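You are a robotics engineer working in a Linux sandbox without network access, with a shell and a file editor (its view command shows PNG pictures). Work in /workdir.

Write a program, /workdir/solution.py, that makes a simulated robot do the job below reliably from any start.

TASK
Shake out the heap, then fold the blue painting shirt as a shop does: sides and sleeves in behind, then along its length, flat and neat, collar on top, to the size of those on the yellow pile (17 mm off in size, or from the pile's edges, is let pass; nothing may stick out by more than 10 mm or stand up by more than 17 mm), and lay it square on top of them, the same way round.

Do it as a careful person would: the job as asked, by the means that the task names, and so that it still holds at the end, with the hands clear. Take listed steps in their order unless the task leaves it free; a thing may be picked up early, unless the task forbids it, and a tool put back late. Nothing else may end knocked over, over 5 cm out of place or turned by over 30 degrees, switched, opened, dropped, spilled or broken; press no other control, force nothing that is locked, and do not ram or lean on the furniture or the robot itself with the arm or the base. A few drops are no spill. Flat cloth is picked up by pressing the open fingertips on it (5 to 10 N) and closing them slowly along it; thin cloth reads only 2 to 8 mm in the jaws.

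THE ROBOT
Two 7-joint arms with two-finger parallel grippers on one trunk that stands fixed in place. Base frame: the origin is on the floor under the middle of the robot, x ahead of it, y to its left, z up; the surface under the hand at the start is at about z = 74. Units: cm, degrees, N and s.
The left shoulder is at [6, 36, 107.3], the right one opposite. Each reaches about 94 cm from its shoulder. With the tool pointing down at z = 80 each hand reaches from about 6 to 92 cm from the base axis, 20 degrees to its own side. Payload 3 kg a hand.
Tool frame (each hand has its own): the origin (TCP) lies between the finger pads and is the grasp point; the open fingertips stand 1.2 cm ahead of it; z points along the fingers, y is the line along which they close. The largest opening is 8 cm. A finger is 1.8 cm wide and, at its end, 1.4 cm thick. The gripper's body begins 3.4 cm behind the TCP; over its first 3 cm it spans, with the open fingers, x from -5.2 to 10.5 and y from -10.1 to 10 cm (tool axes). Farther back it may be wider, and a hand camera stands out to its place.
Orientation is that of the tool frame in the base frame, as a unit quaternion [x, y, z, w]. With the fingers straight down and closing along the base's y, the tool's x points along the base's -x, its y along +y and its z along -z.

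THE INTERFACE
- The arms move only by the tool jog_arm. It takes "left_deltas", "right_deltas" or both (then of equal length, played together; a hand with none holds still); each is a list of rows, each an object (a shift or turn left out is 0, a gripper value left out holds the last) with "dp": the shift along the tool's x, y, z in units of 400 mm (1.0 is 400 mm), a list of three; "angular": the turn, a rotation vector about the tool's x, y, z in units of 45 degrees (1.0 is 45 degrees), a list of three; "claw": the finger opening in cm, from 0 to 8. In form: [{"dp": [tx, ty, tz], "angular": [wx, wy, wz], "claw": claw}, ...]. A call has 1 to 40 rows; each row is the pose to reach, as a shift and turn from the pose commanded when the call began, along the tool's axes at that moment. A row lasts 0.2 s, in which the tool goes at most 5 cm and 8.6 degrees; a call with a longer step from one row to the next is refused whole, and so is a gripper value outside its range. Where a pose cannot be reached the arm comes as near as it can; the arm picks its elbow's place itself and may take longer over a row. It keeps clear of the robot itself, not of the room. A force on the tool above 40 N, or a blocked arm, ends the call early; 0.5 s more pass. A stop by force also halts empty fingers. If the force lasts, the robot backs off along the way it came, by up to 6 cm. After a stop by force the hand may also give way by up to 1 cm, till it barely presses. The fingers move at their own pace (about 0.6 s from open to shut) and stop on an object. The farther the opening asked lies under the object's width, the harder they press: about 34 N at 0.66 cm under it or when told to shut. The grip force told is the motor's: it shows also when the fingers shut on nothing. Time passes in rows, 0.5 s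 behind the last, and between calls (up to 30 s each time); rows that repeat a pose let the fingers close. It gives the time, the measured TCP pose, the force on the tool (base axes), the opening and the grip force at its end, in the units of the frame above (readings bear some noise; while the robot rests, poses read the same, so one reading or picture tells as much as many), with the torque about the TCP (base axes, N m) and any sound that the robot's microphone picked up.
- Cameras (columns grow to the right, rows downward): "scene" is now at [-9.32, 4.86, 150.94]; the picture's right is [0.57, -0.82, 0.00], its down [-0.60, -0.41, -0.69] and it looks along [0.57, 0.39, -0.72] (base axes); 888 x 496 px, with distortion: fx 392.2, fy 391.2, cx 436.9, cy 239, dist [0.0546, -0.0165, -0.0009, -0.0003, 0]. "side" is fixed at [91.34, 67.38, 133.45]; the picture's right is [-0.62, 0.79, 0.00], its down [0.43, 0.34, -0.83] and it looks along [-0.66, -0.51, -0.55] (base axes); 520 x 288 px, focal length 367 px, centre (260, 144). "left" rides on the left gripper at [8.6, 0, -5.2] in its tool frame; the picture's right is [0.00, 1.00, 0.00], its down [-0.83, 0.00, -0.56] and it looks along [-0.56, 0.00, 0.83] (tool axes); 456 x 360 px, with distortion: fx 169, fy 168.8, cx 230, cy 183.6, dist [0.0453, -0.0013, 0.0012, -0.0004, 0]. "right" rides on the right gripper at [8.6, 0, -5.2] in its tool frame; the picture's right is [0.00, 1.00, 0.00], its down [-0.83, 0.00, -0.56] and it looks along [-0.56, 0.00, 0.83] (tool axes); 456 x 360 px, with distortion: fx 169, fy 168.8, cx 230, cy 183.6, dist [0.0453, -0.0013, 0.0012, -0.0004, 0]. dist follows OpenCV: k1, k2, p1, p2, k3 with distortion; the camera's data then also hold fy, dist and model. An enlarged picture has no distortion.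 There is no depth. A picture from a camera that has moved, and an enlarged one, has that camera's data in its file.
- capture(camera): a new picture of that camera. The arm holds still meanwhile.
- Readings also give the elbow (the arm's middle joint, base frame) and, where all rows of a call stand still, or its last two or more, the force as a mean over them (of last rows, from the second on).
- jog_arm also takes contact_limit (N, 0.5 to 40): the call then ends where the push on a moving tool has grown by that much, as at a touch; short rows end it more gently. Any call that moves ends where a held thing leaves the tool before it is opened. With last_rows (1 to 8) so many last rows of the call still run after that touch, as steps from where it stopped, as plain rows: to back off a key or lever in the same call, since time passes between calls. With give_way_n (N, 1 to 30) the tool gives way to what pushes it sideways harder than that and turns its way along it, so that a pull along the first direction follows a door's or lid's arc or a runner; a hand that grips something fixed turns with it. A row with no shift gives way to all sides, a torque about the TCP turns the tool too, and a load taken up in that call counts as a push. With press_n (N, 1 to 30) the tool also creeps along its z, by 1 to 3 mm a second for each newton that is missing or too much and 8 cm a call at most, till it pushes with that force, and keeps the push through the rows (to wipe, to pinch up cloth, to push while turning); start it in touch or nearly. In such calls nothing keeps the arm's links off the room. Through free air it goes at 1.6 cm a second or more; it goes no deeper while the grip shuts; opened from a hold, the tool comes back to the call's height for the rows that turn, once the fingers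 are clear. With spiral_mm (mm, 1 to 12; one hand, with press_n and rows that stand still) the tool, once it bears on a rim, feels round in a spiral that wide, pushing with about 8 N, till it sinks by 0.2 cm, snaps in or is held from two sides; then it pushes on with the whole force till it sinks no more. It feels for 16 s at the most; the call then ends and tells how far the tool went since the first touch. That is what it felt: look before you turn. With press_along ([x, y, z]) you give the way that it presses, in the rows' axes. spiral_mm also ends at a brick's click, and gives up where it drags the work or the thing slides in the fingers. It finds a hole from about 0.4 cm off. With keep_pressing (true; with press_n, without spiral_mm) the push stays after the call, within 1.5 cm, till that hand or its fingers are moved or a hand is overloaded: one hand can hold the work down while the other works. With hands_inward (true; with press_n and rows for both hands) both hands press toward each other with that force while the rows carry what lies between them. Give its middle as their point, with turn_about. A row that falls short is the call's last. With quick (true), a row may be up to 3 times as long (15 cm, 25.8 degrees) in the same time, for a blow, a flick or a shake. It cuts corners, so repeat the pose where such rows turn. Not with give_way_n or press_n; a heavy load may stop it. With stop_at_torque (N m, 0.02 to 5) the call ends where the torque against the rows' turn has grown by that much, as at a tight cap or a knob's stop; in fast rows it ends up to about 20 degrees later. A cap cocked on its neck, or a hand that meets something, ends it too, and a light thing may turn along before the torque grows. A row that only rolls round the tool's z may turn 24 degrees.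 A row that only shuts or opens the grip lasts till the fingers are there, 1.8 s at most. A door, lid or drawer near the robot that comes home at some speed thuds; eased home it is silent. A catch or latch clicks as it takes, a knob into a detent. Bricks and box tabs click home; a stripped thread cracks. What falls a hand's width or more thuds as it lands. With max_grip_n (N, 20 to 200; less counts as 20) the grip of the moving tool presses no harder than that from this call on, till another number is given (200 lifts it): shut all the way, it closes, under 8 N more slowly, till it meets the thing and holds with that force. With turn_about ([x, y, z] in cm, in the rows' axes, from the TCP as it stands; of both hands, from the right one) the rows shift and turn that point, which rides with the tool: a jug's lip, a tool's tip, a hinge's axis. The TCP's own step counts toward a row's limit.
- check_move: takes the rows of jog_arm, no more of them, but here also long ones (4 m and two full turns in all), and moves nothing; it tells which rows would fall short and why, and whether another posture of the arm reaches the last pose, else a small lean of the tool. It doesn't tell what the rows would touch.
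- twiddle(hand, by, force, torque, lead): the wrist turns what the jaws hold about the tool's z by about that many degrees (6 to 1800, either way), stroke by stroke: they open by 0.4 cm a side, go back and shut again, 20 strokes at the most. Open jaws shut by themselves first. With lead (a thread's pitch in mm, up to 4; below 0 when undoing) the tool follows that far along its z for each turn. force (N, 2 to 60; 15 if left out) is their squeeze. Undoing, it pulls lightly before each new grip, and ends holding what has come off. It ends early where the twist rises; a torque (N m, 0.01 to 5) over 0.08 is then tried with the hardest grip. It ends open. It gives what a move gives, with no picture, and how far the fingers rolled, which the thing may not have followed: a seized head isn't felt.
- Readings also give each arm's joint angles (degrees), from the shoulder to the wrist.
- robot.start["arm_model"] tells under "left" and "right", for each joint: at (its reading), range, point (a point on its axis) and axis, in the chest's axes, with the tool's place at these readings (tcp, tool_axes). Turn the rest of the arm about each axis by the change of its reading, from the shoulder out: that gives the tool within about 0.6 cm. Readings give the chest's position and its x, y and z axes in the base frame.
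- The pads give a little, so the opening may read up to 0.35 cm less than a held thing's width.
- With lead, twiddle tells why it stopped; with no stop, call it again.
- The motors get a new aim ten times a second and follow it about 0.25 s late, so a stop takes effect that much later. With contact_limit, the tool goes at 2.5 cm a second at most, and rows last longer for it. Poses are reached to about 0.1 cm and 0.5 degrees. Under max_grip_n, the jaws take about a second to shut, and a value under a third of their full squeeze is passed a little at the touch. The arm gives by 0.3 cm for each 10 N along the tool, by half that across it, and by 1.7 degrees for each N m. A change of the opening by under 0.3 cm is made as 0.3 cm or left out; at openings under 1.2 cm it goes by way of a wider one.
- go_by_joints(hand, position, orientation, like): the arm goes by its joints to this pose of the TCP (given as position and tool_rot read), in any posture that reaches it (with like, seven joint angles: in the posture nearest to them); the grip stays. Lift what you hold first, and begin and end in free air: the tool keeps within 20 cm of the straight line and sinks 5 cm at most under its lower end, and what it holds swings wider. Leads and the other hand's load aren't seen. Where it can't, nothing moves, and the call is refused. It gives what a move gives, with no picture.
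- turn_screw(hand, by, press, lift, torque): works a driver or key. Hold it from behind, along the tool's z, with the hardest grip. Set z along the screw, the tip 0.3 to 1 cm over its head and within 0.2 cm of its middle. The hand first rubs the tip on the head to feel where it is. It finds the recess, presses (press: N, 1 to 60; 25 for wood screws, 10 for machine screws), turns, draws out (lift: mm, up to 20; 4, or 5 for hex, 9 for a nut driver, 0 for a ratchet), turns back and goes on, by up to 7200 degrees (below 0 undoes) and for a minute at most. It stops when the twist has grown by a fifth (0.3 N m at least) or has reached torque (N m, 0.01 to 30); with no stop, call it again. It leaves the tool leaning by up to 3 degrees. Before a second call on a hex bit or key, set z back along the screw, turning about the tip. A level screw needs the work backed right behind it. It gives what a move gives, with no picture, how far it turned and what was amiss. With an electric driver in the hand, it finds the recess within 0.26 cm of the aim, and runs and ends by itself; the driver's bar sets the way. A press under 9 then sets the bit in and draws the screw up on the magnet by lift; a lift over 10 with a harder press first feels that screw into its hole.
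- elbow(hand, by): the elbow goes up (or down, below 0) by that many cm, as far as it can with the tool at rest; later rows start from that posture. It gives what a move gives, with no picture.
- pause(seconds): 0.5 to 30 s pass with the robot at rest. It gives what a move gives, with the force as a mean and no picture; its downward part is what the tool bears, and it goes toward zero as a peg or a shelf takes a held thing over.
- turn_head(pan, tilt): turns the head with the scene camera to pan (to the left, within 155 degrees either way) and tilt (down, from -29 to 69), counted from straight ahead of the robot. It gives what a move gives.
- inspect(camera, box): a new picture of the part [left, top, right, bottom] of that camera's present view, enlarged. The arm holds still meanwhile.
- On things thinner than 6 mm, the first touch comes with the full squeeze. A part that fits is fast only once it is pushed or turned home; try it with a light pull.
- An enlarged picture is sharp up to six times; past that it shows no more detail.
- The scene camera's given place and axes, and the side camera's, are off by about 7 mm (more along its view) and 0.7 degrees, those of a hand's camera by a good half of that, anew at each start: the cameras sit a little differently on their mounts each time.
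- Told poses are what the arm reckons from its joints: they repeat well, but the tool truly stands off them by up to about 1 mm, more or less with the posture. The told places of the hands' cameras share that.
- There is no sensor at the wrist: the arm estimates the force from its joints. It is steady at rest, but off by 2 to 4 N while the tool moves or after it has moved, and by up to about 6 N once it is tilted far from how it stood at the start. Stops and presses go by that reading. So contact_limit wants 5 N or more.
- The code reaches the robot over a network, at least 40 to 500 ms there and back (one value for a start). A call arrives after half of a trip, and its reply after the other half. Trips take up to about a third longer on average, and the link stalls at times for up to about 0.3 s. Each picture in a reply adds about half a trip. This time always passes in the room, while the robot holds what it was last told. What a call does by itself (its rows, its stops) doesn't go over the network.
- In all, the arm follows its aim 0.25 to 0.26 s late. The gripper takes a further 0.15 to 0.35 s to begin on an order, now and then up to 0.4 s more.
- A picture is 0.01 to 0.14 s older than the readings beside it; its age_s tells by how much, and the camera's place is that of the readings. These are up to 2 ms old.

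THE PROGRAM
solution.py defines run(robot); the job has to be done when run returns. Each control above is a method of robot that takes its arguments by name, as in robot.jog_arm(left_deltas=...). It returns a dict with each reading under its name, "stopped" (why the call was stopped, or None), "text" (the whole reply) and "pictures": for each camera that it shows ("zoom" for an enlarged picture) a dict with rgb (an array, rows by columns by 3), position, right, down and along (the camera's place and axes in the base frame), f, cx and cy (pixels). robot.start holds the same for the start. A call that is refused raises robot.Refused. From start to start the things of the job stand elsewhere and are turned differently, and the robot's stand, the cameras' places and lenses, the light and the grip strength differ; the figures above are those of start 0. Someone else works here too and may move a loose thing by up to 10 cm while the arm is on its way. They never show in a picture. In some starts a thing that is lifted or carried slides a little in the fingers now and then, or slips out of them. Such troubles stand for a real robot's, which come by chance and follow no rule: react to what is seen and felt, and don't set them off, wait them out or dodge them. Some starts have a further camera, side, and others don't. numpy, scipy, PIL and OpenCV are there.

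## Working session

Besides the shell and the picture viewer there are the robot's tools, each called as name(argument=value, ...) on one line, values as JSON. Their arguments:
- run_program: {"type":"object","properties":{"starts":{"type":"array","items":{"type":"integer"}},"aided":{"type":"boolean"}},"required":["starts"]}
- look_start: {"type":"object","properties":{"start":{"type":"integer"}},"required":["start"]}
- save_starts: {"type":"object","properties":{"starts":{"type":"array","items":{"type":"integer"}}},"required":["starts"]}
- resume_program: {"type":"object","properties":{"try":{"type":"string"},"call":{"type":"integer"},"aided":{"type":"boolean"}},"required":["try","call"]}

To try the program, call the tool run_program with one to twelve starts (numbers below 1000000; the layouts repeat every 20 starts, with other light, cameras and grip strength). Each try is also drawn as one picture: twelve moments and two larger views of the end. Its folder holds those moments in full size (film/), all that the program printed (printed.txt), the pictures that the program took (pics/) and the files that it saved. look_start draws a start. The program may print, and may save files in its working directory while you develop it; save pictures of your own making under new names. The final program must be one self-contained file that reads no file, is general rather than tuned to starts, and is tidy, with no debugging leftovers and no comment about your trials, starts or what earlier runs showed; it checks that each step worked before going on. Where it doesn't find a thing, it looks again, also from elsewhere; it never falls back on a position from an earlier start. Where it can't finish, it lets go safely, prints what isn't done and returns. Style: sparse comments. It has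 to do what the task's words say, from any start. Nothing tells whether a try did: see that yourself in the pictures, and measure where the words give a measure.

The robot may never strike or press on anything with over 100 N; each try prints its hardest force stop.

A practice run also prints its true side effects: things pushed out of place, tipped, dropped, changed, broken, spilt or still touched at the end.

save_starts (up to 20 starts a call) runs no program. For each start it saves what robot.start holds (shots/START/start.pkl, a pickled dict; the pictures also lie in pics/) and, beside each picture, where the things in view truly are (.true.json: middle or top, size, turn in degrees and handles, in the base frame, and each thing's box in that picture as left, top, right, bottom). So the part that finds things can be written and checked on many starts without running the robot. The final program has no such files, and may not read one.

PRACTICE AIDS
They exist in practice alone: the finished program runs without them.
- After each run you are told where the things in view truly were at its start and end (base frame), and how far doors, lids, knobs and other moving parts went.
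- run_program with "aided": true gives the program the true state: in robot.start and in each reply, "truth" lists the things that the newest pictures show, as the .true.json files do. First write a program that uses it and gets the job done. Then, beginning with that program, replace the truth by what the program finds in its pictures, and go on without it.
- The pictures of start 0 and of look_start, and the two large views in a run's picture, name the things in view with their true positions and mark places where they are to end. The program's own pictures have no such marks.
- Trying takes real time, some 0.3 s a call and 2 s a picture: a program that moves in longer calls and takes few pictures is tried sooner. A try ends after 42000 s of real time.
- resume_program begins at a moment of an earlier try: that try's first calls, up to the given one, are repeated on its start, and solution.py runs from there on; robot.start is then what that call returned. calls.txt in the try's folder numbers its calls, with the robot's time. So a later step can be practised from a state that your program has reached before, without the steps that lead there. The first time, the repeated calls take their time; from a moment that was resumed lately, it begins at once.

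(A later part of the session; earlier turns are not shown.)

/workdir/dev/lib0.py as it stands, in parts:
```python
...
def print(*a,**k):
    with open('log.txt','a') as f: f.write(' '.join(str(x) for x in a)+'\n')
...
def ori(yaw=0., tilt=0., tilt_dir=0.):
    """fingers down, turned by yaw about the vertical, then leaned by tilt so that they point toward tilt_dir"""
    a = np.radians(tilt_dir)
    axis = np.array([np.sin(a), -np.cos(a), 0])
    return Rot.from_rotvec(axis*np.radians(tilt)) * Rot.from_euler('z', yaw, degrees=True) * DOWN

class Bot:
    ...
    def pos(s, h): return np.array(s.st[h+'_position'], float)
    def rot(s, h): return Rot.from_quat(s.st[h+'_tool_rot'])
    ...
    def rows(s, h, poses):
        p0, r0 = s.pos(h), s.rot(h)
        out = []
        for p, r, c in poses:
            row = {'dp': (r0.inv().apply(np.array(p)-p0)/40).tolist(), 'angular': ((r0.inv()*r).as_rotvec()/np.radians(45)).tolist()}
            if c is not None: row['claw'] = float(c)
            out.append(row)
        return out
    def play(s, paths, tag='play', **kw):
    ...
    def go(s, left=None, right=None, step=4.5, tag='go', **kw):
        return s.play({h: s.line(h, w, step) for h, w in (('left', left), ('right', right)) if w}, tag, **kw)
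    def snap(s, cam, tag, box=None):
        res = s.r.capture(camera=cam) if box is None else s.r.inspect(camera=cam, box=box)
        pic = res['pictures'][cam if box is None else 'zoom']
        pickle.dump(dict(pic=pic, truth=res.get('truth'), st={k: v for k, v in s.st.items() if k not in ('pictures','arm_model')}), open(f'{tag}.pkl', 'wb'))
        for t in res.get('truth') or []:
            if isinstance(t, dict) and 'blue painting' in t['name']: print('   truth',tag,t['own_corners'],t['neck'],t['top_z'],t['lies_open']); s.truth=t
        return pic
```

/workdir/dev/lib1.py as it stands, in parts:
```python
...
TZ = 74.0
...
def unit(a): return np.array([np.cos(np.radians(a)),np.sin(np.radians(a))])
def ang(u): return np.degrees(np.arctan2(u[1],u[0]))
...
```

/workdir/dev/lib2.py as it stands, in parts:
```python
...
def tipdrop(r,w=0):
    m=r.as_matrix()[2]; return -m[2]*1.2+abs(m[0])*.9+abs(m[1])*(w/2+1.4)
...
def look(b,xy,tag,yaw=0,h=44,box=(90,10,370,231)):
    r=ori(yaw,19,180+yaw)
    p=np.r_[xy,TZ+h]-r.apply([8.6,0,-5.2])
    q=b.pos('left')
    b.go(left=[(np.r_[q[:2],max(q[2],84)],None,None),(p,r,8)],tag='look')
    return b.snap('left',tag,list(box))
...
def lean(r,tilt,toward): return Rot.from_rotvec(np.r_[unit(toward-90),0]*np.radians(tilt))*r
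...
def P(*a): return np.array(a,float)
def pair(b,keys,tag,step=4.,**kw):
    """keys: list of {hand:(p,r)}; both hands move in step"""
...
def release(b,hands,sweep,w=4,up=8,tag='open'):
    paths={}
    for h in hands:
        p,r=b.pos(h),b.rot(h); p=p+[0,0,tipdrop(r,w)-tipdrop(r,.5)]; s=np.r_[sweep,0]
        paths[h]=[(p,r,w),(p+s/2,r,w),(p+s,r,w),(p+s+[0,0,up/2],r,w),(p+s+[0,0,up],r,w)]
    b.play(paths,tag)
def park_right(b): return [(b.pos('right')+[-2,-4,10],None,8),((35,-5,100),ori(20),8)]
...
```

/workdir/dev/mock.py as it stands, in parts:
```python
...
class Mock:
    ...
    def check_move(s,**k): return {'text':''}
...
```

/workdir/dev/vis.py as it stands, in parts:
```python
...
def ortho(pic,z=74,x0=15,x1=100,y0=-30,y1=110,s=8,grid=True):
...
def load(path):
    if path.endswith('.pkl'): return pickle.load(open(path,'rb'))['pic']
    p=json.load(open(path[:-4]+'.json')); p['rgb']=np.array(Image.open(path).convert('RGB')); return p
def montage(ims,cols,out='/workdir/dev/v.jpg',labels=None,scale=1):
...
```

```bash
cd /workdir; cat dev/e2.py; cat dev/vis.py; cat dev/mock.py; cat dev/t.py; cat dev/kin.py; cat dev/piles.py
```

```text
def run(robot):
    b = Bot(robot); k=start_id(robot); print('start',k)
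    P=onplane(robot.start['pictures']['left'],TZ+4); c=(P.min(0)+P.max(0))/2
    c=c+[(0,0),(4,0),(-4,0),(0,5),(0,-4),(-4,4)][k%6]
    b.go(left=[((*c,92),ori(0)),((*c,77.5),ori(0))], right=[((35,-15,110),ori(40,20,60))])
    b.go(left=[(None,None,0)])
    b.go(left=[((*c,100),ori(0)),((48,28,135),ori(0,20,0))])
    shake(b,['left'],[np.array([0,0,-12.]),np.array([0,12.,0]),np.array([0,0,-14.])][k%3],3,[1,1,2][k%3])
    robot.turn_head(pan=26,tilt=40)
    s=b.snap('scene','s1s'); b.snap('right','s1r')
    z=hang_z(s,b.pos('left')[:2]); L=b.pos('left')[2]-z; print('hang',z,L)
    b.go(left=[((48,24,TZ+L+4),ori(0,20,0))])
    b.go(left=[((50,24+26,TZ+max(L-20,4)),ori(0))],right=[((42,18,100),ori(55))],step=3)
    pic=b.snap('right','t1'); b.snap('scene','t1s')
    tip,u=tip_of(onplane(pic),unit(-95)); print('tip',tip,u)
    across=k%2==0
    pinch(b,'right',tip+u*(2.5 if across else 1.5),ori(wrap(ang(u)+(0 if across else 90),40)),w=8 if across else 6)
    b.snap('right','g1')
    b.go(left=[(None,None,8),(b.pos('left')+[0,5,12],None,8)])
    b.go(left=[((50,72,112),ori(-70,35,-100))],right=[(b.pos('right')+[0,3,20],None),((42,32,142),ori(55,70,60))])
    shake(b,['right'],np.array([0,0,-12.]),3,1+(k//6)%2)
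    s=b.snap('scene','s2s'); l=b.snap('left','s2l')
    z=hang_z(s,b.pos('right')[:2]); L=b.pos('right')[2]-z; print('hang',z,L,hang_z(l,b.pos('right')[:2]))
    L=np.clip(L,40,66)
    b.go(right=[((42,42,min(TZ+L+3,141)),ori(55,75,65))],step=3)
    b.go(right=[((42,17,TZ+L-19),ori(55,45,65))],left=[((42,50,100),ori(0))],step=3)
    pic=b.snap('left','t2'); b.snap('scene','t2s')
    tip,u=tip_of(onplane(pic),unit(90)); print('tip',tip,u)
    pinch(b,'left',tip+u*(2.5 if across else 1.5),ori(wrap(ang(u)+(0 if across else 90),-40)),w=8 if across else 6)
    b.snap('left','g2')
    D=L-7
    rl=b.rot('left')
    b.go(left=[(b.pos('left')+[0,0,12],rl),((50,12+D,118),rl)],right=[((50,12,118),ori(55,45,65))])
    b.snap('scene','s3a')
    shake(b,['left','right'],np.array([0,0,-12.]),2,1)
    b.go(left=[((66,14+D,112),rl)],right=[((66,14,112),ori(55,50,50))])
    b.snap('scene','s3s',[200,50,700,330])
    b.go(left=[((38,16+D,77),rl)],right=[((38,16,77),ori(55,20,55))],step=3)
    b.go(left=[(None,None,8),(b.pos('left')+[0,0,12],None,8)],right=[(None,None,8),(b.pos('right')+[0,0,12],None,8)])
    b.go(left=[((62,42,120),ori(0,25,180))],right=[((35,-15,110),ori(40))])
    b.snap('left','t3'); b.snap('left','t3z',[110,30,350,220]); b.snap('scene','t3s')
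import numpy as np, cv2, pickle, json
from PIL import Image
def project(pic, P):
    d = np.asarray(P,float)-np.asarray(pic['position'])
    z = d@np.asarray(pic['along']); zz=np.maximum(z,1e-3)
    x = d@np.asarray(pic['right'])/zz; y = d@np.asarray(pic['down'])/zz
    if 'dist' in pic:
        k1,k2,p1,p2,k3 = pic['dist']; r2=np.minimum(x*x+y*y,6)
        g=1+k1*r2+k2*r2**2+k3*r2**3
        x,y = x*g+2*p1*x*y+p2*(r2+2*x*x), y*g+p1*(r2+2*y*y)+2*p2*x*y
    u=pic['f']*x+pic['cx']; v=pic.get('fy',pic['f'])*y+pic['cy']
    return np.stack([np.where(z>0,u,-9),np.where(z>0,v,-9)],-1)
def ortho(pic,z=74,x0=15,x1=100,y0=-30,y1=110,s=8,grid=True):
    X,Y=np.meshgrid(x1-np.arange((x1-x0)*s)/s,y1-np.arange((y1-y0)*s)/s,indexing='ij')
    uv=project(pic,np.stack([X,Y,np.full_like(X,z)],-1)).astype(np.float32)
    im=cv2.remap(np.ascontiguousarray(pic['rgb']),uv[...,0],uv[...,1],cv2.INTER_CUBIC)
    if grid:
        for x in range(-(-x0//10)*10,x1,10):
            for y in range(-(-y0//10)*10,y1,10):
                cv2.drawMarker(im,(int((y1-y)*s),int((x1-x)*s)),(255,0,0),cv2.MARKER_CROSS,7,1)
            cv2.putText(im,str(x),(2,int((x1-x)*s)+4),0,.4,(255,0,0))
        for y in range(-(-y0//10)*10,y1,10): cv2.putText(im,str(y),(int((y1-y)*s)-8,12),0,.4,(255,0,0))
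    return im
def load(path):
    if path.endswith('.pkl'): return pickle.load(open(path,'rb'))['pic']
    p=json.load(open(path[:-4]+'.json')); p['rgb']=np.array(Image.open(path).convert('RGB')); return p
def montage(ims,cols,out='/workdir/dev/v.jpg',labels=None,scale=1):
    ims=[cv2.resize(np.ascontiguousarray(i),None,fx=scale,fy=scale,interpolation=cv2.INTER_AREA) if scale!=1 else np.ascontiguousarray(i).copy() for i in ims]
    w=max(i.shape[1] for i in ims);h=max(i.shape[0] for i in ims)
    M=np.zeros((h*((len(ims)+cols-1)//cols),w*cols,3),np.uint8)
    for k,i in enumerate(ims):
        if labels: cv2.putText(i,str(labels[k]),(4,i.shape[0]-6),0,.5,(0,0,0),3);cv2.putText(i,str(labels[k]),(4,i.shape[0]-6),0,.5,(255,255,0),1)
        M[k//cols*h:k//cols*h+i.shape[0],k%cols*w:k%cols*w+i.shape[1]]=i
    Image.fromarray(M).save(out,quality=88)
import sys, pickle, numpy as np, cv2, os
from scipy.spatial.transform import Rotation as Rot
sys.path.insert(0,'/workdir/dev')
from kin import Arm
from vis import project
class Mock:
    class Refused(Exception): pass
    def __init__(s,k,poly=None):
        s.start=pickle.load(open(f'/workdir/shots/{k}/start.pkl','rb')); s.t=0
        s.arm={h:Arm(h,s.start) for h in ('left','right')}; s.w={'left':8,'right':8}
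        s.poly=np.array(poly if poly is not None else [(46,25,74),(40,35,74),(46,44,74),(54,35,74)],float)
    def state(s,pics={}):
        d={'stopped':None,'text':'','time_s':round(s.t,1),'pictures':pics}
        for h,a in s.arm.items():
            x,R,P,A=a.fk(a.q)
            d.update({h+'_position':x.tolist(),h+'_tool_rot':Rot.from_matrix(R).as_quat().tolist(),h+'_contact_force':[0,0,0],h+'_grip_width':s.w[h],h+'_finger_force':0,h+'_joint angles':np.degrees(a.q).round(1).tolist(),h+'_elbow':P[3].tolist()})
        return d
    def gap(s):
        pts=[]
        for a in s.arm.values():
            x,R,P,A=a.fk(a.q); ch=[P[1],P[3],P[5],P[6]-R[:,2]*-0-R[:,2]*10,P[6]]
            pts.append(np.vstack([np.linspace(ch[i],ch[i+1],8) for i in range(4)]+[np.linspace(x-R[:,2]*7-R[:,1]*6,x-R[:,2]*7+R[:,1]*6,3)]))
        return np.linalg.norm(pts[0][:,None]-pts[1][None],axis=2).min()
    def jog_arm(s,left_deltas=None,right_deltas=None,quick=False,**kw):
        rows={h:r for h,r in (('left',left_deltas),('right',right_deltas)) if r}
        n=len(next(iter(rows.values()))); assert 1<=n<=40 and all(len(r)==n for r in rows.values())
        o={h:s.arm[h].fk(s.arm[h].q)[:2] for h in rows}; last={h:(np.zeros(3),Rot.identity()) for h in rows}; worst={}; gap=99
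        for i in range(n):
            for h,r in rows.items():
                a=s.arm[h]; dp=np.array(r[i].get('dp',[0,0,0]))*40; dr=Rot.from_rotvec(np.array(r[i].get('angular',[0,0,0]))*np.pi/4)
                m=3 if quick else 1
                assert np.linalg.norm(dp-last[h][0])<=5*m and np.degrees((last[h][1].inv()*dr).magnitude())<=8.6*m,(h,i,dp,last[h][0])
                last[h]=(dp,dr)
                a.q,e,an=a.ik(o[h][0]+o[h][1]@dp,Rot.from_matrix(o[h][1])*dr,it=25)
                if e>.3 or an>1.5: worst[h]=max(worst.get(h,(0,)),(round(e,1),round(an,1),i,np.degrees(a.q).round().tolist()))
                if 'claw' in r[i]: assert 0<=r[i]['claw']<=8; s.w[h]=max(r[i]['claw'],.4)
            gap=min(gap,s.gap())
        if worst: print('   !!! SHORT',worst)
        if gap<15: print('   !!! GAP',round(gap,1))
        s.t+=.2*n+.7
        return s.state()
    def check_move(s,**k): return {'text':''}
    def turn_head(s,**k): s.t+=1; return s.state()
    def pause(s,seconds): s.t+=seconds; return s.state()
    def capture(s,camera):
        p=dict(s.start['pictures'][camera])
        if camera in s.arm:
            x,R,_,_=s.arm[camera].fk(s.arm[camera].q)
            p.update(position=x+R@[8.6,0,-5.2],right=R@[0,1,0],down=R@[-.8275,0,-.5615],along=R@[-.5615,0,.8275])
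        im=np.full_like(p['rgb'],160); cv2.fillPoly(im,[project(p,s.poly).astype(np.int32)],(50,100,190)); im[100:108,100:108]=(50,100,190); p['rgb']=im
        s.t+=.3
        return s.state({camera:p})
    def inspect(s,camera,box):
        r=s.capture(camera); r['pictures']={'zoom':r['pictures'][camera]}; return r
if __name__=='__main__':
    g={}; exec(compile(open('/workdir/solution.py').read(),'solution.py','exec'),g)
    os.makedirs('/tmp/mock',exist_ok=True); os.chdir('/tmp/mock')
    for k in sys.argv[1:]: g['run'](Mock(int(k)))
from mock import *
g={}; exec(open('/workdir/solution.py').read(),g); os.makedirs('/tmp/mock',exist_ok=True); os.chdir('/tmp/mock'); g['print']=print
m=Mock(9); b=g['Bot'](m); b.go(left=[((63,45,110),g['ori'](0,19,180))],right=[((35,-10,108),g['ori'](40))]); m.start.update({k:v for k,v in b.st.items() if k!='pictures'})
g['Bot'].truth=dict(own_corners=[[37,28,74],[39,55,74],[66,17,74],[68,60,74]],neck=[68,38,74],lies_open=.9)
g['run'](m)
import numpy as np, pickle
from scipy.spatial.transform import Rotation as Rot
ST=pickle.load(open('/workdir/shots/0/start.pkl','rb'))
def rodr(a,t):
    K=np.array([[0,-a[2],a[1]],[a[2],0,-a[0]],[-a[1],a[0],0]]);return np.eye(3)+np.sin(t)*K+(1-np.cos(t))*K@K
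class Arm:
    def __init__(s,h,st=ST):
        m=st['arm_model'][h]; c=np.array(st['chest position'])
        s.at=np.radians(m['at']); s.rng=np.radians(m['range']); s.pt=np.array(m['point'])+c
        s.ax=np.array(m['axis']); s.ax/=np.linalg.norm(s.ax,axis=1)[:,None]
        s.tcp=np.array(m['tcp'])+c; s.R=Rot.from_matrix(np.array(m['tool_axes']).T).as_matrix(); s.q=s.at.copy()
    def fk(s,q):
        R=np.eye(3);t=np.zeros(3);P=[];A=[]
        for i in range(7):
            P.append(R@s.pt[i]+t);A.append(R@s.ax[i])
            Ri=rodr(s.ax[i],q[i]-s.at[i]); t=t+R@(s.pt[i]-Ri@s.pt[i]); R=R@Ri
        return R@s.tcp+t,R@s.R,np.array(P),np.array(A)
    def ik(s,p,r,q=None,it=40):
        q=(s.q if q is None else q).copy(); Rm=r.as_matrix()
        for k in range(it):
            x,R,P,A=s.fk(q)
            e=np.r_[(p-x),30*Rot.from_matrix(Rm@R.T).as_rotvec()]
            if np.abs(e).max()<.02 and k>1: break
            J=np.vstack([np.cross(A,x-P).T,30*A.T])
            Ji=J.T@np.linalg.inv(J@J.T+(2+e@e)*np.eye(6)); Jn=np.linalg.pinv(J)
            mid=s.rng.mean(1);half=(s.rng[:,1]-s.rng[:,0])/2
            g=-((q-mid)/half)**5*.15; g[2]-=.03*q[2]
            d=Ji@e+(np.eye(7)-Jn@J)@g*(k<it-10)
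            q=np.clip(q+d*min(1,.2/max(np.abs(d).max(),1e-9)),s.rng[:,0],s.rng[:,1])
        x,R,P,A=s.fk(q)
        return q,np.linalg.norm(p-x),np.degrees(Rot.from_matrix(Rm@R.T).magnitude())
    def path(s,p,r,n=12):
        from scipy.spatial.transform import Slerp
        x,R,_,_=s.fk(s.q); sl=Slerp([0,1],Rot.concatenate([Rot.from_matrix(R),r])); q=s.q
        for t in np.arange(1,n+1)/n: q,e,a=s.ik(x+(np.array(p)-x)*t,sl(t),q)
        return q,e,a
if __name__=='__main__':
    from lib0 import ori
    R=Arm('right')
    for z in (75.2,80,100,120,135,140):
        out=[]
        for tilt in (0,15,30,45,60,75,90):
            best=0
            for rad in np.arange(95,50,-1):
                a=np.radians(55); p=np.array([6+rad*np.cos(a),-36+rad*np.sin(a),z])
                q,e,an=R.path(p,ori(55,tilt,55),4)
                if e<.2 and an<.5: best=rad;break
            out.append(int(best))
        print(z,out)
import json,glob,numpy as np,cv2
from PIL import Image
P={}
for k in range(20):
    best={}
    for f in glob.glob(f'/workdir/shots/{k}/pics/*.true.json'):
        T=json.load(open(f)); T=T if isinstance(T,list) else T.get('things',T)
        for t in T:
            if 'yellow painting' in t['name']: best[round(t['centre'][2])]=t
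    P[k]=best[max(best)]
def corners(t,grow=0):
    a=np.radians(t['yaw']); u=np.array([np.cos(a),np.sin(a)]); v=np.array([-u[1],u[0]]); c=np.array(t['centre'][:2])
    return np.array([c+u*i*(t['size'][0]/2+grow)+v*j*(t['size'][1]/2+grow) for i,j in ((1,1),(1,-1),(-1,-1),(-1,1))])
if __name__=='__main__':
    s=8; im=np.full((90*s,120*s,3),255,np.uint8)
    f=lambda p:np.c_[(90-np.array(p)[...,1].ravel())*s,(110-np.array(p)[...,0].ravel())*s].astype(np.int32)
    for x in range(30,110,10): cv2.line(im,tuple(f([x,90])[0]),tuple(f([x,-30])[0]),(220,220,220)); cv2.putText(im,str(x),tuple(f([x,89])[0]),0,.4,(0,0,0))
    for y in range(-20,90,10): cv2.line(im,tuple(f([20,y])[0]),tuple(f([110,y])[0]),(220,220,220)); cv2.putText(im,str(y),tuple(f([107,y])[0]),0,.4,(0,0,0))
    cv2.line(im,tuple(f([34,90])[0]),tuple(f([34,-30])[0]),(0,0,0))
    for r in (80,86,92): cv2.circle(im,tuple(f([6,-36])[0]),r*s,(0,150,0))
    for k,t in P.items():
        print(k,t['centre'],t['size'],t['yaw']+90); C=corners(t); cv2.polylines(im,[f(C)],True,(200,120,0)); cv2.putText(im,str(k),tuple(f(C[np.argmax(C[:,1])])[0]),0,.4,(255,0,0))
    Image.fromarray(im).save('v.jpg')
```

```bash
cd /workdir; cat runs/008*/log.txt 2>/dev/null; ls runs; ls runs/008*; tail -20 runs/008*/calls.txt | cut -c1-200; cat runs/007*/log.txt | cut -c1-260
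```

```text
[go] t=111.3 real=4 stop=None l:[72.1 36.  98. ] F[-0.8, 0.5, 0.5] w8.0 r:[ 34.9  -4.9 100. ] F[-0.5, -0.3, 0.1] w8.0
CHECK A down right hand would fall short: row 8, 9 (row 8: the arm would meet the other arm; short by 2.6 cm and 2.0 degrees; another posture of the arm reaches the last pose)
002_start0
003_start0
003_start1
003_start10
003_start11
003_start2
003_start3
003_start4
003_start5
003_start6
003_start7
003_start8
003_start9
004_start9
005_start9
006_start9
007_start9
008_start9
calls.txt
film
film.png
log.txt
pics
printed.txt
solution.py
45 77.4 s jog_arm
46 77.5 s check_move
47 79.4 s jog_arm
48 79.5 s inspect
49 79.6 s check_move
50 85.7 s jog_arm
51 85.8 s inspect
52 85.9 s check_move
53 87.5 s jog_arm
54 87.6 s check_move
55 90.9 s jog_arm
56 93.2 s jog_arm
57 93.3 s inspect
58 96.9 s jog_arm
59 103.3 s jog_arm
60 106.6 s jog_arm
61 109.8 s jog_arm
62 109.8 s inspect
63 111.3 s jog_arm
64 111.3 s check_move
[go] t=67.2 real=7 stop=None l:[ 58.  42. 100.] F[-3.0, 1.4, 0.0] w7.95 r:[ 35.  -15.  110.1] F[-0.3, 0.2, 0.4] w8.0
[pinch down] t=71.0 real=46 stop=None l:[60.  31.7 76.4] F[-1.0, 1.1, 0.4] w3.94 r:[44.6 14.5 76.4] F[-1.0, -0.7, -0.6] w3.99
[pinch shut] t=73.2 real=111 stop=None l:[60.  31.8 75.6] F[-3.6, 0.6, 7.8] w0.4 r:[44.6 14.6 75.8] F[-1.1, 0.1, 6.4] w0.24
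[lift] t=77.4 real=219 stop=None l:[ 48.1  49.1 121.6] F[-1.4, -0.5, 1.0] w0.38 r:[ 44.   26.  121.7] F[-1.8, -0.5, -0.1] w0.24
[shake] t=79.4 real=267 stop=None l:[ 48.1  49.1 121.6] F[-1.0, 0.4, 0.8] w0.38 r:[ 44.   26.  121.7] F[-0.5, 0.3, 0.3] w0.24
   truth hang [[43.4, 23.6, 81.2], [48.2, 52.8, 82.5], [54.1, 50.0, 110.9], [40.9, 27.7, 111.5]] [49.3, 37.3, 120.3] 122.0 0.13
[lay] t=85.7 real=431 stop=None l:[66.  49.7 76.9] F[-1.5, 0.6, -0.8] w0.38 r:[63.9 26.5 76.8] F[-0.6, -0.8, 3.2] w0.24
   truth laid [[32.3, 26.9, 66.1], [32.5, 56.6, 69.9], [59.4, 51.7, 74.1], [56.1, 29.2, 75.8]] [68.5, 38.0, 75.4] 77.8 0.75
[open] t=87.5 real=483 stop=None l:[66.  49.7 82.3] F[-2.0, 1.7, 0.1] w3.98 r:[63.9 26.5 82.2] F[-1.2, 0.7, -0.3] w4.04
[go] t=90.9 real=495 stop=None l:[ 58.   45.  105.1] F[-0.4, 0.2, 0.1] w7.98 r:[35.  -4.9 99.9] F[-0.7, 0.7, 0.5] w8.0
[look] t=93.2 real=503 stop=None l:[ 62.4  42.1 110.3] F[-1.9, -0.7, 1.1] w7.98 r:[35.  -4.9 99.9] F[-0.9, -0.4, 0.5] w8.0
   truth flat0 [[32.3, 26.9, 66.1], [32.5, 56.6, 69.8], [59.4, 51.8, 74.1], [56.1, 29.1, 75.8]] [69.4, 37.7, 74.2] 77.7 0.77
[neck down] t=96.9 real=520 stop=None l:[67.8 37.5 76.1] F[-1.2, 0.2, 0.6] w3.98 r:[35.  -4.9 99.9] F[-1.6, -0.3, 0.9] w8.0
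[neck shut] t=103.3 real=633 stop=None l:[67.8 37.6 75.5] F[-0.7, 0.6, 7.0] w0.32 r:[34.9 -4.9 99.9] F[-1.5, -0.4, 0.6] w8.0
[neck pull] t=106.6 real=674 stop=None l:[79.4 37.5 82.6] F[-0.7, 0.8, 1.3] w4.02 r:[35.  -4.9 99.9] F[-1.2, -0.7, 0.8] w8.0
[look] t=109.8 real=680 stop=None l:[ 66.4  42.1 110.3] F[-2.6, 0.2, -1.0] w8.0 r:[35.  -4.9 99.9] F[-0.8, -0.6, 0.2] w8.0
   truth flat [[38.1, 25.9, 75.2], [40.0, 54.4, 75.0], [69.5, 51.2, 74.1], [67.9, 28.9, 76.1]] [80.3, 37.6, 74.7] 77.7 0.86
```

```bash
cd /workdir/dev; cat > lib3.py <<'E'
def ok(b,keys,tag):
    t=b.r.check_move(**{h+'_deltas':b.rows(h,[(k[h][0],k[h][1],None) for k in keys]) for h in ('left','right')})['text']
    print('OK?',tag,t[:300]); return 'short' not in t
def press(b,hands,tag,force=7):
    along=b.rot(hands[0]).inv().apply([0,0,-1]).tolist()
    b.play({h:[(b.pos(h),b.rot(h),None)]*3+[(b.pos(h),b.rot(h),0)] for h in hands},tag+' shut',press_n=force,press_along=along)
def side_keys(hem,sh,out,hem2,sh2,height,inward,tR,tL,w,t0=0):
    psi=ang(sh-hem); D=np.linalg.norm(sh-hem)+.6; psi2=ang(sh2-hem2); o2=unit(psi2+90*out)
    def hold(p,psi,z,tR=0,tL=0,d=D):
        return dict(right=(np.r_[p,TZ+1.2+z],lean(ori(psi,t0,psi),tR,psi+90)),left=(np.r_[p+unit(psi)*d,TZ+1.2+z],lean(ori(psi),tL,psi+90)))
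    mid=(psi+psi2)/2; top=hem2-o2*inward
    a=hold(hem,psi,5,d=D-.6); a['left']=(a['left'][0]+[0,0,18],a['left'][1])
    e=-out*20
    return [[a,hold(hem,psi,.9,d=D-.6)],[hold(hem,psi,3),hold((hem+top)/2,mid,height*.7,tR*.6,tL*.6),hold(top,psi2,height,tR,tL)],
            [hold(hem2-o2*6,psi2,4.5,20,e),dict(hold(hem2,psi2,1.3,20 if out<0 else 0,e),step=2)]]
def side_fold(b,hem,sh,out,hem2,sh2,height,inward,tag,variants,w=3.5):
    for v in variants:
        K=side_keys(hem,sh,out,hem2,sh2,height,inward,*v[:2],w,*v[2:])
        if ok(b,sum(K,[]),str(v)): break
    else: raise SystemError('no way')
    b.go(left=[(None,None,w)],right=[(None,None,w)])
    pair(b,K[0],tag+' down',step=4.8); press(b,('left','right'),tag)
    b.snap('left',tag+'_gl'); b.snap('right',tag+'_gr')
    if min(b.st['left_grip_width'],b.st['right_grip_width'])<.1: raise SystemError('empty')
    pair(b,K[1],tag+' up')
    b.snap('scene',tag+'_up',[200,100,650,380]); b.snap('left',tag+'_ul')
    pair(b,K[2],tag+' lay',step=3)
    b.snap('left',tag+'_hl'); b.snap('right',tag+'_hr')
    release(b,('left','right'),unit(ang(sh2-hem2)+90*out)*2,w)
    b.snap('left',tag+'_ol'); b.snap('right',tag+'_or')
E
cat > r5.py <<'E'
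def run(robot):
    b=Bot(robot)
    b.go(left=[((72,36,98),ori(0))])
    side_fold(b,P(39.5,30.7),P(76.6,28.6),-1,P(41,22.5),P(78,29),24,27,'A',[(45,20),(45,0),(60,0),(60,-20),(70,-30)])
    b.go(right=park_right(b),left=[(b.pos('left')+[0,0,10],None,8)])
    look(b,(60,40),'A',h=42)
E
cat lib0.py lib1.py lib2.py lib3.py r5.py > ../solution.py; python t.py | cut -c1-200
```

```text
[go] t=2.1 real=0 stop=None l:[ 63.  45. 110.] F[0, 0, 0] w8 r:[ 35. -10. 108.] F[0, 0, 0] w8
[go] t=3.6 real=0 stop=None l:[72. 36. 98.] F[0, 0, 0] w8 r:[ 35. -10. 108.] F[0, 0, 0] w8
OK? (45, 20) 
[go] t=4.5 real=0 stop=None l:[72. 36. 98.] F[0, 0, 0] w3.5 r:[ 35. -10. 108.] F[0, 0, 0] w3.5
[A down] t=8.4 real=0 stop=None l:[76.6 28.6 76.1] F[0, 0, 0] w3.5 r:[39.5 30.7 76.1] F[0, 0, 0] w3.5
[A shut] t=9.9 real=0 stop=None l:[76.6 28.6 76.1] F[0, 0, 0] w0.4 r:[39.5 30.7 76.1] F[0, 0, 0] w0.4
   !!! GAP 15.0
[A up] t=13.2 real=0 stop=None l:[73.5 55.6 99.2] F[0, 0, 0] w0.4 r:[36.3 49.1 99.2] F[0, 0, 0] w0.4
[A lay] t=17.3 real=1 stop=None l:[78.2 29.  76.5] F[0, 0, 0] w0.4 r:[41.  22.5 76.5] F[0, 0, 0] w0.4
[open] t=19.6 real=1 stop=None l:[78.5 27.1 85. ] F[0, 0, 0] w3.5 r:[41.3 20.5 85. ] F[0, 0, 0] w3.5
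[go] t=22.7 real=1 stop=None l:[78.5 27.1 95. ] F[0, 0, 0] w8.0 r:[ 35.  -5. 100.] F[0, 0, 0] w8.0
[look] t=24.6 real=1 stop=None l:[ 66.4  40.  108.3] F[0, 0, 0] w8.0 r:[ 35.  -5. 100.] F[0, 0, 0] w8.0
```

resume_program(try="007_start9", call=62, aided=true)

```text
start 9: the program ran to its end; ended at 137 s after 25 calls; force stops 0; side effects: none; picture: runs/009_start9/film.png
truly, at the start (base frame, cm): blue painting shirt middle [56.6, 37.8, 77.0], its own corners (two of the hem, then the upper outer ends) [[63.7, 38.6, 74.2], [58.2, 37.9, 74.1], [53.0, 47.9, 74.1], [62.6, 30.2, 74.1]], the middle of its top edge [48.0, 40.4, 74.4], 20% lying open; folded yellow painting shirt middle [68.7, 7.2, 77.1], turned -106.0 degrees
truly, at the end (base frame, cm): blue painting shirt middle [60.4, 37.1, 74.7], its own corners (two of the hem, then the upper outer ends) [[39.3, 24.9, 74.2], [36.3, 46.2, 75.6], [66.5, 50.3, 74.1], [71.2, 37.2, 75.0]], the middle of its top edge [80.4, 38.0, 74.5], 74% lying open; orange paint pan middle [54.0, -19.5, 74.7], turned -89.0 degrees; beige paint pan middle [54.0, -24.7, 74.7], turned -87.0 degrees; teal paint pan middle [60.5, -19.5, 74.7], turned -86.0 degrees; blue paint pan middle [54.0, -29.9, 74.7], turned -94.0 degrees; pink paint pan middle [60.5, -24.7, 74.7], turned -93.0 degrees; folded yellow painting shirt middle [69.1, 7.0, 77.1], turned -106.0 degrees; brown paint pan middle [67.0, -19.5, 74.7], turned -92.0 degrees; grey paint pan middle [60.5, -29.9, 74.7], turned -91.0 degrees; folded yellow painting shirt middle [69.9, 7.1, 75.0], turned -109.0 degrees
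```

```bash
cd /workdir; cut -c1-220 runs/009*/log.txt; cd dev; python -c "
from vis import *
d='../runs/009_start9/'
ims=[load(d+f'A_{k}.pkl')['rgb'] for k in 'gl gr ul hl hr ol or'.split()]+[cv2.resize(load(d+'A_up.pkl')['rgb'],(456,300)),cv2.resize(ortho(load(d+'A.pkl'),74.4,30,90,5,75),(420,360))]
montage(ims,3,labels='gl gr ul hl hr ol or up end'.split())"
```

```text
[go] t=111.3 real=3 stop=None l:[72. 36. 98.] F[-0.7, 0.5, 0.7] w8.0 r:[ 34.9  -4.9 100. ] F[-1.5, -0.4, 0.0] w8.0
OK? (45, 20) every row is in reach
[go] t=112.8 real=7 stop=None l:[72. 36. 98.] F[-1.1, 0.5, 0.4] w3.46 r:[ 34.9  -5.  100. ] F[-1.3, -0.3, 0.2] w3.49
[A down] t=117.0 real=41 stop=None l:[76.5 28.7 76.2] F[-1.3, -0.6, 0.7] w3.46 r:[39.6 30.6 76. ] F[-1.5, -0.7, 0.2] w3.49
[A shut] t=123.2 real=157 stop=None l:[76.6 28.7 75.5] F[-0.8, 2.1, 6.1] w0.55 r:[39.6 30.7 75.5] F[-0.6, -0.9, 7.2] w0.29
   truth A_gl [[38.0, 27.6, 75.1], [39.6, 53.4, 74.9], [69.5, 51.2, 74.1], [67.6, 28.9, 76.4]] [81.0, 36.4, 74.3] 77.8 0.85
   truth A_gr [[38.0, 27.6, 75.1], [39.6, 53.4, 74.9], [69.5, 51.2, 74.1], [67.6, 28.9, 76.4]] [81.0, 36.4, 74.3] 77.8 0.85
[A up] t=126.1 real=214 stop=None l:[73.6 55.6 98.8] F[-2.2, 0.2, 0.7] w0.34 r:[36.5 49.1 98.8] F[0.8, 0.3, 0.5] w0.27
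   truth A_up [[35.1, 48.5, 93.9], [35.6, 53.9, 74.9], [66.4, 50.4, 74.1], [68.2, 51.7, 85.5]] [77.2, 57.2, 89.8] 98.9 0.17
   truth A_ul [[35.0, 48.8, 93.8], [35.5, 53.7, 74.8], [66.4, 50.4, 74.1], [68.2, 50.8, 85.9]] [77.1, 57.6, 89.8] 98.9 0.16
[A lay] t=129.8 real=281 stop=None l:[78.1 29.1 76.4] F[-1.9, 1.2, -0.7] w0.34 r:[41.1 22.6 76.5] F[-1.6, -0.2, 1.6] w0.26
   truth A_hl [[39.3, 25.0, 74.1], [36.4, 46.4, 75.6], [66.5, 50.3, 74.1], [71.5, 37.0, 75.2]] [80.5, 37.9, 74.4] 76.6 0.73
   truth A_hr [[39.3, 25.0, 74.1], [36.4, 46.4, 75.6], [66.5, 50.3, 74.1], [71.5, 37.0, 75.2]] [80.5, 37.9, 74.4] 76.6 0.73
[open] t=131.7 real=311 stop=None l:[78.5 27.1 84.8] F[-0.5, 1.4, 0.2] w3.54 r:[41.5 20.7 84.9] F[0.5, 0.0, 0.3] w3.46
   truth A_ol [[39.3, 24.9, 74.2], [36.3, 46.2, 75.6], [66.5, 50.3, 74.1], [71.2, 37.2, 75.0]] [80.4, 38.0, 74.5] 76.7 0.74
   truth A_or [[39.3, 24.9, 74.2], [36.3, 46.2, 75.6], [66.5, 50.3, 74.1], [71.2, 37.2, 75.0]] [80.4, 38.0, 74.5] 76.7 0.74
[go] t=134.6 real=319 stop=None l:[78.5 27.1 94.9] F[-1.0, 0.8, -0.4] w8.0 r:[ 35.   -5.  100.1] F[-1.0, -0.2, 0.3] w7.95
[look] t=136.4 real=323 stop=None l:[ 66.4  39.9 108.3] F[-0.3, -0.7, 0.9] w8.0 r:[ 35.   -5.  100.1] F[-0.9, 0.1, 0.0] w7.95
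   truth A [[39.3, 24.9, 74.2], [36.3, 46.2, 75.6], [66.5, 50.3, 74.1], [71.2, 37.2, 75.0]] [80.4, 38.0, 74.5] 76.7 0.74
```

View /workdir/dev/v.jpg

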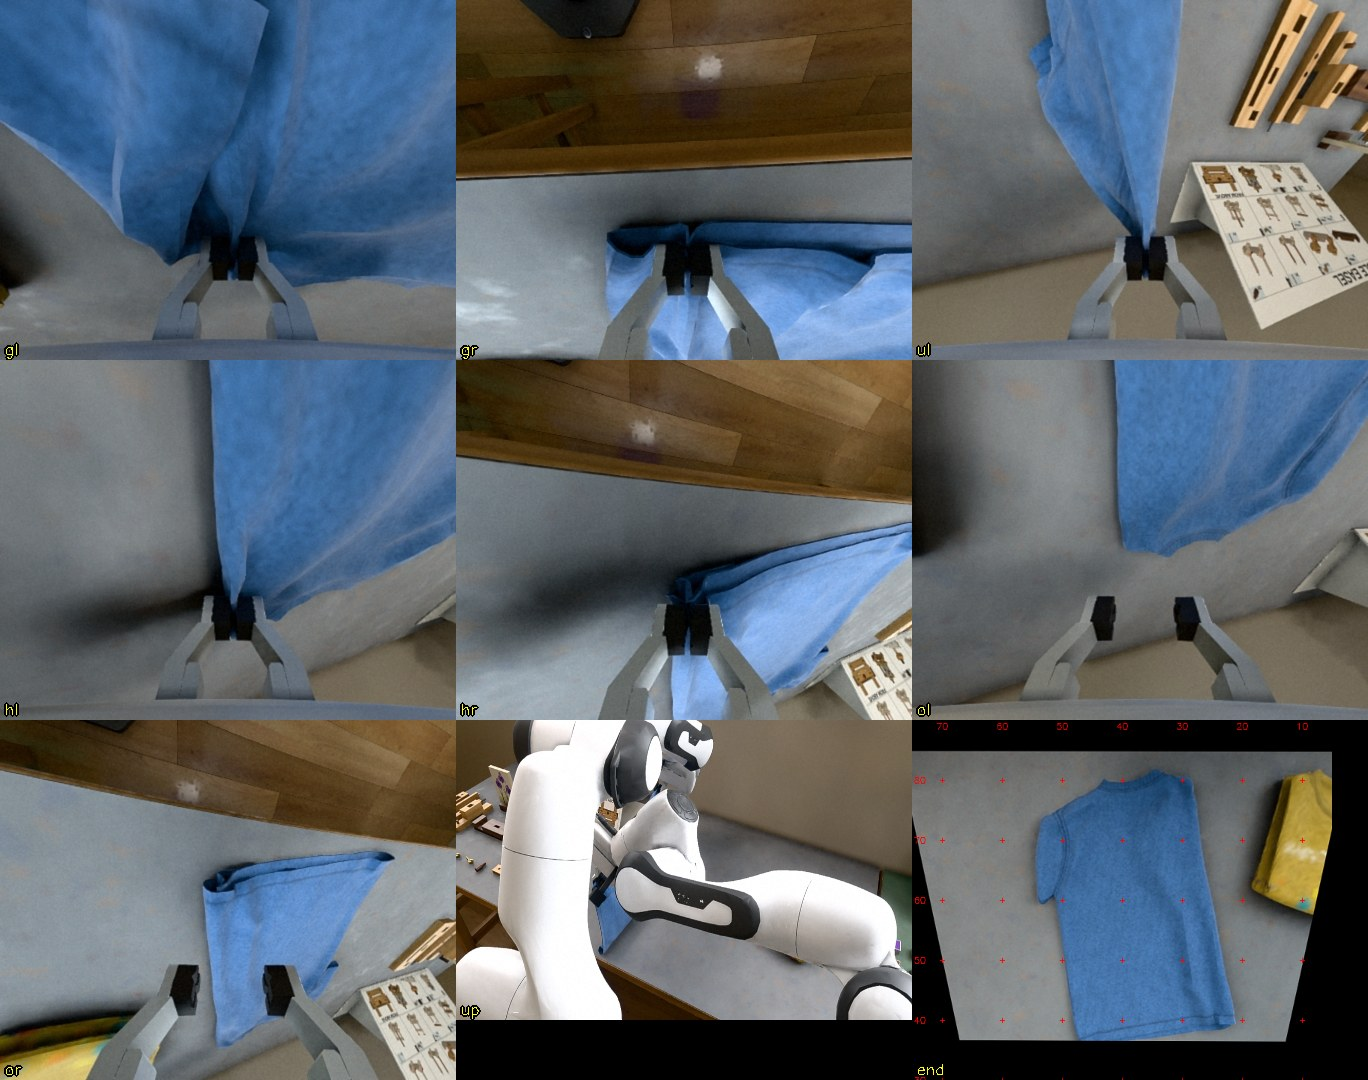

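View /workdir/runs/009_start9/film.png

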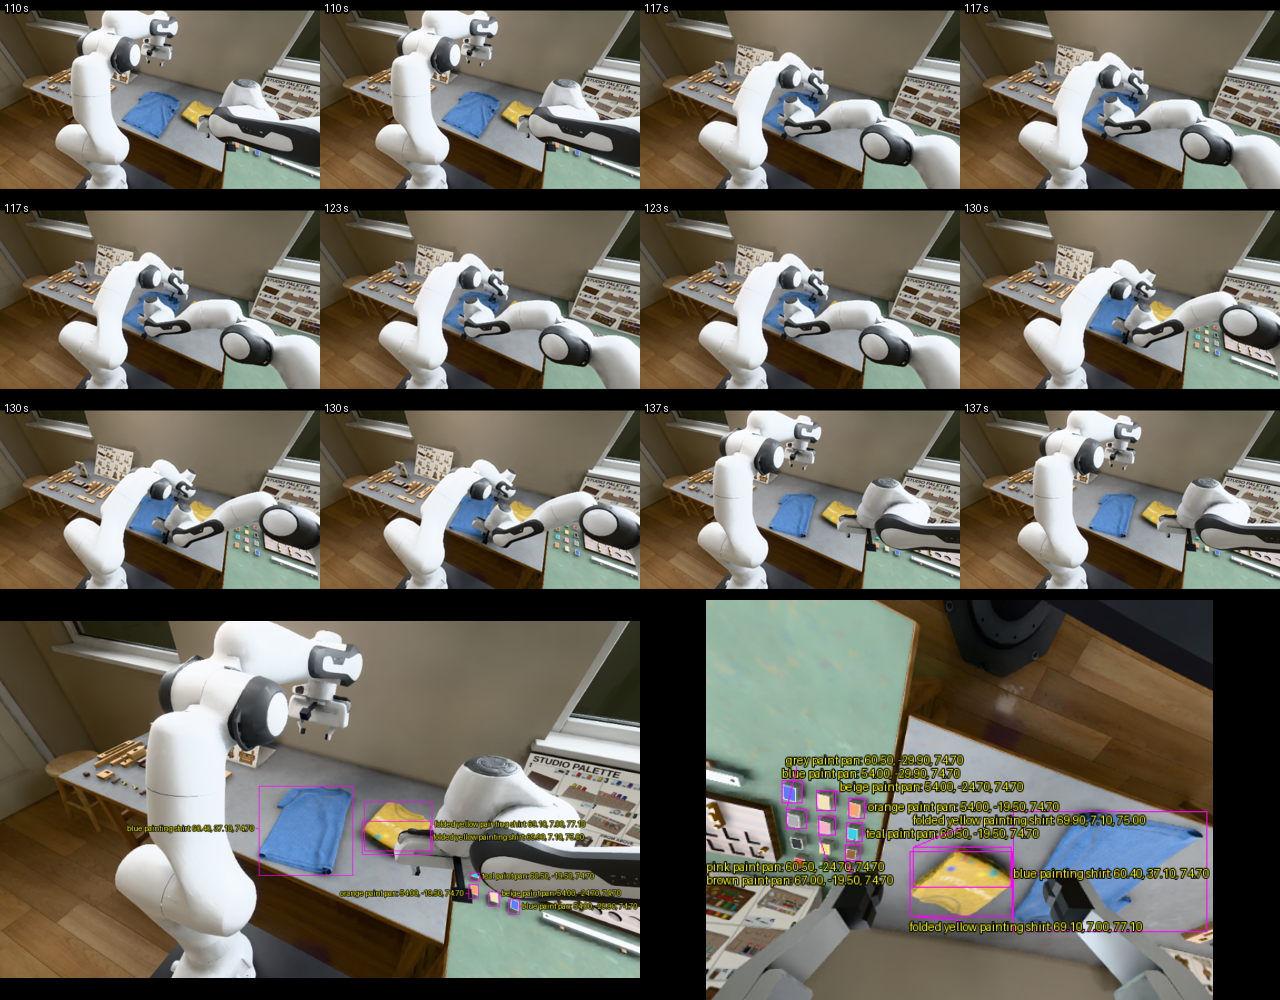

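```bash
cd /workdir/dev; tail -3 ../runs/009_start9/calls.txt; cat >> lib3.py <<'E'
def side_keys(hem,sh,out,hem2,sh2,height,inward,tR,tL,w,dl=0,t0=0,eR=20,eL=20):
    psi=ang(sh-hem); D=np.linalg.norm(sh-hem)+.6; psi2=ang(sh2-hem2); o2=unit(psi2+90*out)
    r0=ori(psi+dl,t0,psi+dl)
    def hold(p,psi,z,tR=None,tL=0,d=D):
        r=r0 if tR is None else lean(ori(psi+dl,t0*.5,psi+dl),tR,psi+90)
        return dict(right=(np.r_[p-r.apply([0,0,.9])[:2],TZ+tipdrop(r,w if z<1 else .5)+z],r),left=(np.r_[p+unit(psi)*d,TZ+1.2+z],lean(ori(psi),tL,psi+90)))
    mid=(psi+psi2)/2; top=hem2-o2*inward
    a=hold(hem,psi,5,d=D-.6); a['left']=(a['left'][0]+[0,0,18],a['left'][1])
    e=-out*eL
    return [[a,hold(hem,psi,.95,d=D-.6)],[hold(hem-o2*1,psi,3),hold((hem+top)/2,mid,height*.7,tR*.6,tL*.6),hold(top,psi2,height,tR,tL)],
            [hold(hem2-o2*6,psi2,4.5,eR,e),dict(hold(hem2,psi2,1.3,eR,e),step=2)]]
E
cat > r6.py <<'E'
def run(robot):
    b=Bot(robot)
    b.go(left=[((72,46,98),ori(9))])
    side_fold(b,P(38.6,41.5),P(74.9,46.9),1,P(38.5,42),P(74.8,47.4),16,15,'B',[(45,0,15,18,18,0),(45,0,25,22,20,0),(45,-20,25,22,20,0),(45,-20,35,22,20,0),(45,-20,50,22,20,0)])
    b.go(right=park_right(b),left=[(b.pos('left')+[0,0,10],None,8)])
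    look(b,(59,36),'B',h=42)
E
cat lib0.py lib1.py lib2.py lib3.py r6.py > ../solution.py; python t.py | cut -c1-200
```

```text
85 134.6 s jog_arm
86 136.4 s jog_arm
87 136.5 s inspect
[go] t=2.1 real=0 stop=None l:[ 63.  45. 110.] F[0, 0, 0] w8 r:[ 35. -10. 108.] F[0, 0, 0] w8
[go] t=3.6 real=0 stop=None l:[72. 46. 98.] F[0, 0, 0] w8 r:[ 35. -10. 108.] F[0, 0, 0] w8
OK? (45, 0, 15, 18, 18, 0) 
[go] t=4.5 real=0 stop=None l:[72. 46. 98.] F[0, 0, 0] w3.5 r:[ 35. -10. 108.] F[0, 0, 0] w3.5
[B down] t=8.8 real=0 stop=None l:[74.9 46.9 76.2] F[0, 0, 0] w3.5 r:[38.3 41.4 76.4] F[0, 0, 0] w3.5
[B shut] t=10.3 real=0 stop=None l:[74.9 46.9 76.2] F[0, 0, 0] w0.4 r:[38.3 41.3 76.4] F[0, 0, 0] w0.4
[B up] t=13.2 real=0 stop=None l:[77.6 32.7 91.2] F[0, 0, 0] w0.4 r:[40.7 26.5 92.2] F[0, 0, 0] w0.4
[B lay] t=16.5 real=0 stop=None l:[75.4 47.5 76.5] F[0, 0, 0] w0.4 r:[38.4 41.7 77.1] F[0, 0, 0] w0.4
[open] t=18.8 real=0 stop=None l:[75.1 49.5 84.5] F[0, 0, 0] w3.5 r:[38.1 43.6 85.6] F[0, 0, 0] w3.5
[go] t=22.7 real=1 stop=None l:[75.1 49.5 94.5] F[0, 0, 0] w8.0 r:[ 35.  -5. 100.] F[0, 0, 0] w8.0
[look] t=24.6 real=1 stop=None l:[ 65.4  36.  108.3] F[0, 0, 0] w8.0 r:[ 35.  -5. 100.] F[0, 0, 0] w8.0
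```

resume_program(try="009_start9", call=87, aided=true)

```text
start 9: the program crashed; ended at 155 s after 22 calls; force stops 0; side effects: none; picture: runs/010_start9/film.png
truly, at the start (base frame, cm): blue painting shirt middle [56.6, 37.8, 77.0], its own corners (two of the hem, then the upper outer ends) [[63.7, 38.6, 74.2], [58.2, 37.9, 74.1], [53.0, 47.9, 74.1], [62.6, 30.2, 74.1]], the middle of its top edge [48.0, 40.4, 74.4], 20% lying open; folded yellow painting shirt middle [68.7, 7.2, 77.1], turned -106.0 degrees
truly, at the end (base frame, cm): blue painting shirt middle [60.4, 37.1, 74.7], its own corners (two of the hem, then the upper outer ends) [[39.3, 24.9, 74.2], [36.3, 46.3, 75.6], [66.5, 50.3, 74.1], [71.2, 37.2, 75.0]], the middle of its top edge [80.4, 38.0, 74.5], 74% lying open; picture ledge middle [60.5, 87.2, 74.8], turned 0.0 degrees; folded yellow painting shirt middle [69.9, 7.1, 75.0], turned -109.0 degrees; folded yellow painting shirt middle [69.1, 7.0, 77.1], turned -106.0 degrees
Traceback (most recent call last):
  File "solution.py", line 237, in run
    b.go(right=park_right(b),left=[(b.pos('left')+[0,0,10],None,8)])
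    ~~~~^^^^^^^^^^^^^^^^^^^^^^^^^^^^^^^^^^^^^^^^^^^^^^^^^^^^^^^^^^^^
  File "solution.py", line 57, in go
    return s.play({h: s.line(h, w, step) for h, w in (('left', left), ('right', right)) if w}, tag, **kw)
           ~~~~~~^^^^^^^^^^^^^^^^^^^^^^^^^^^^^^^^^^^^^^^^^^^^^^^^^^^^^^^^^^^^^^^^^^^^^^^^^^^^^^^^^^^^^^^^
  File "solution.py", line 41, in play
    if 'short' in t: print('CHECK',tag,t); raise SystemError(t)
                                           ^^^^^^^^^^^^^^^^^^^^
SystemError: right hand would fall short: row 3, 4, 5, 6, 7, 8, 9, 10, 11, 12, 13 (row 3: the arm would meet the other arm; short by 3.4 cm and 0.0 degrees; another posture of the arm reaches the last pose)
```

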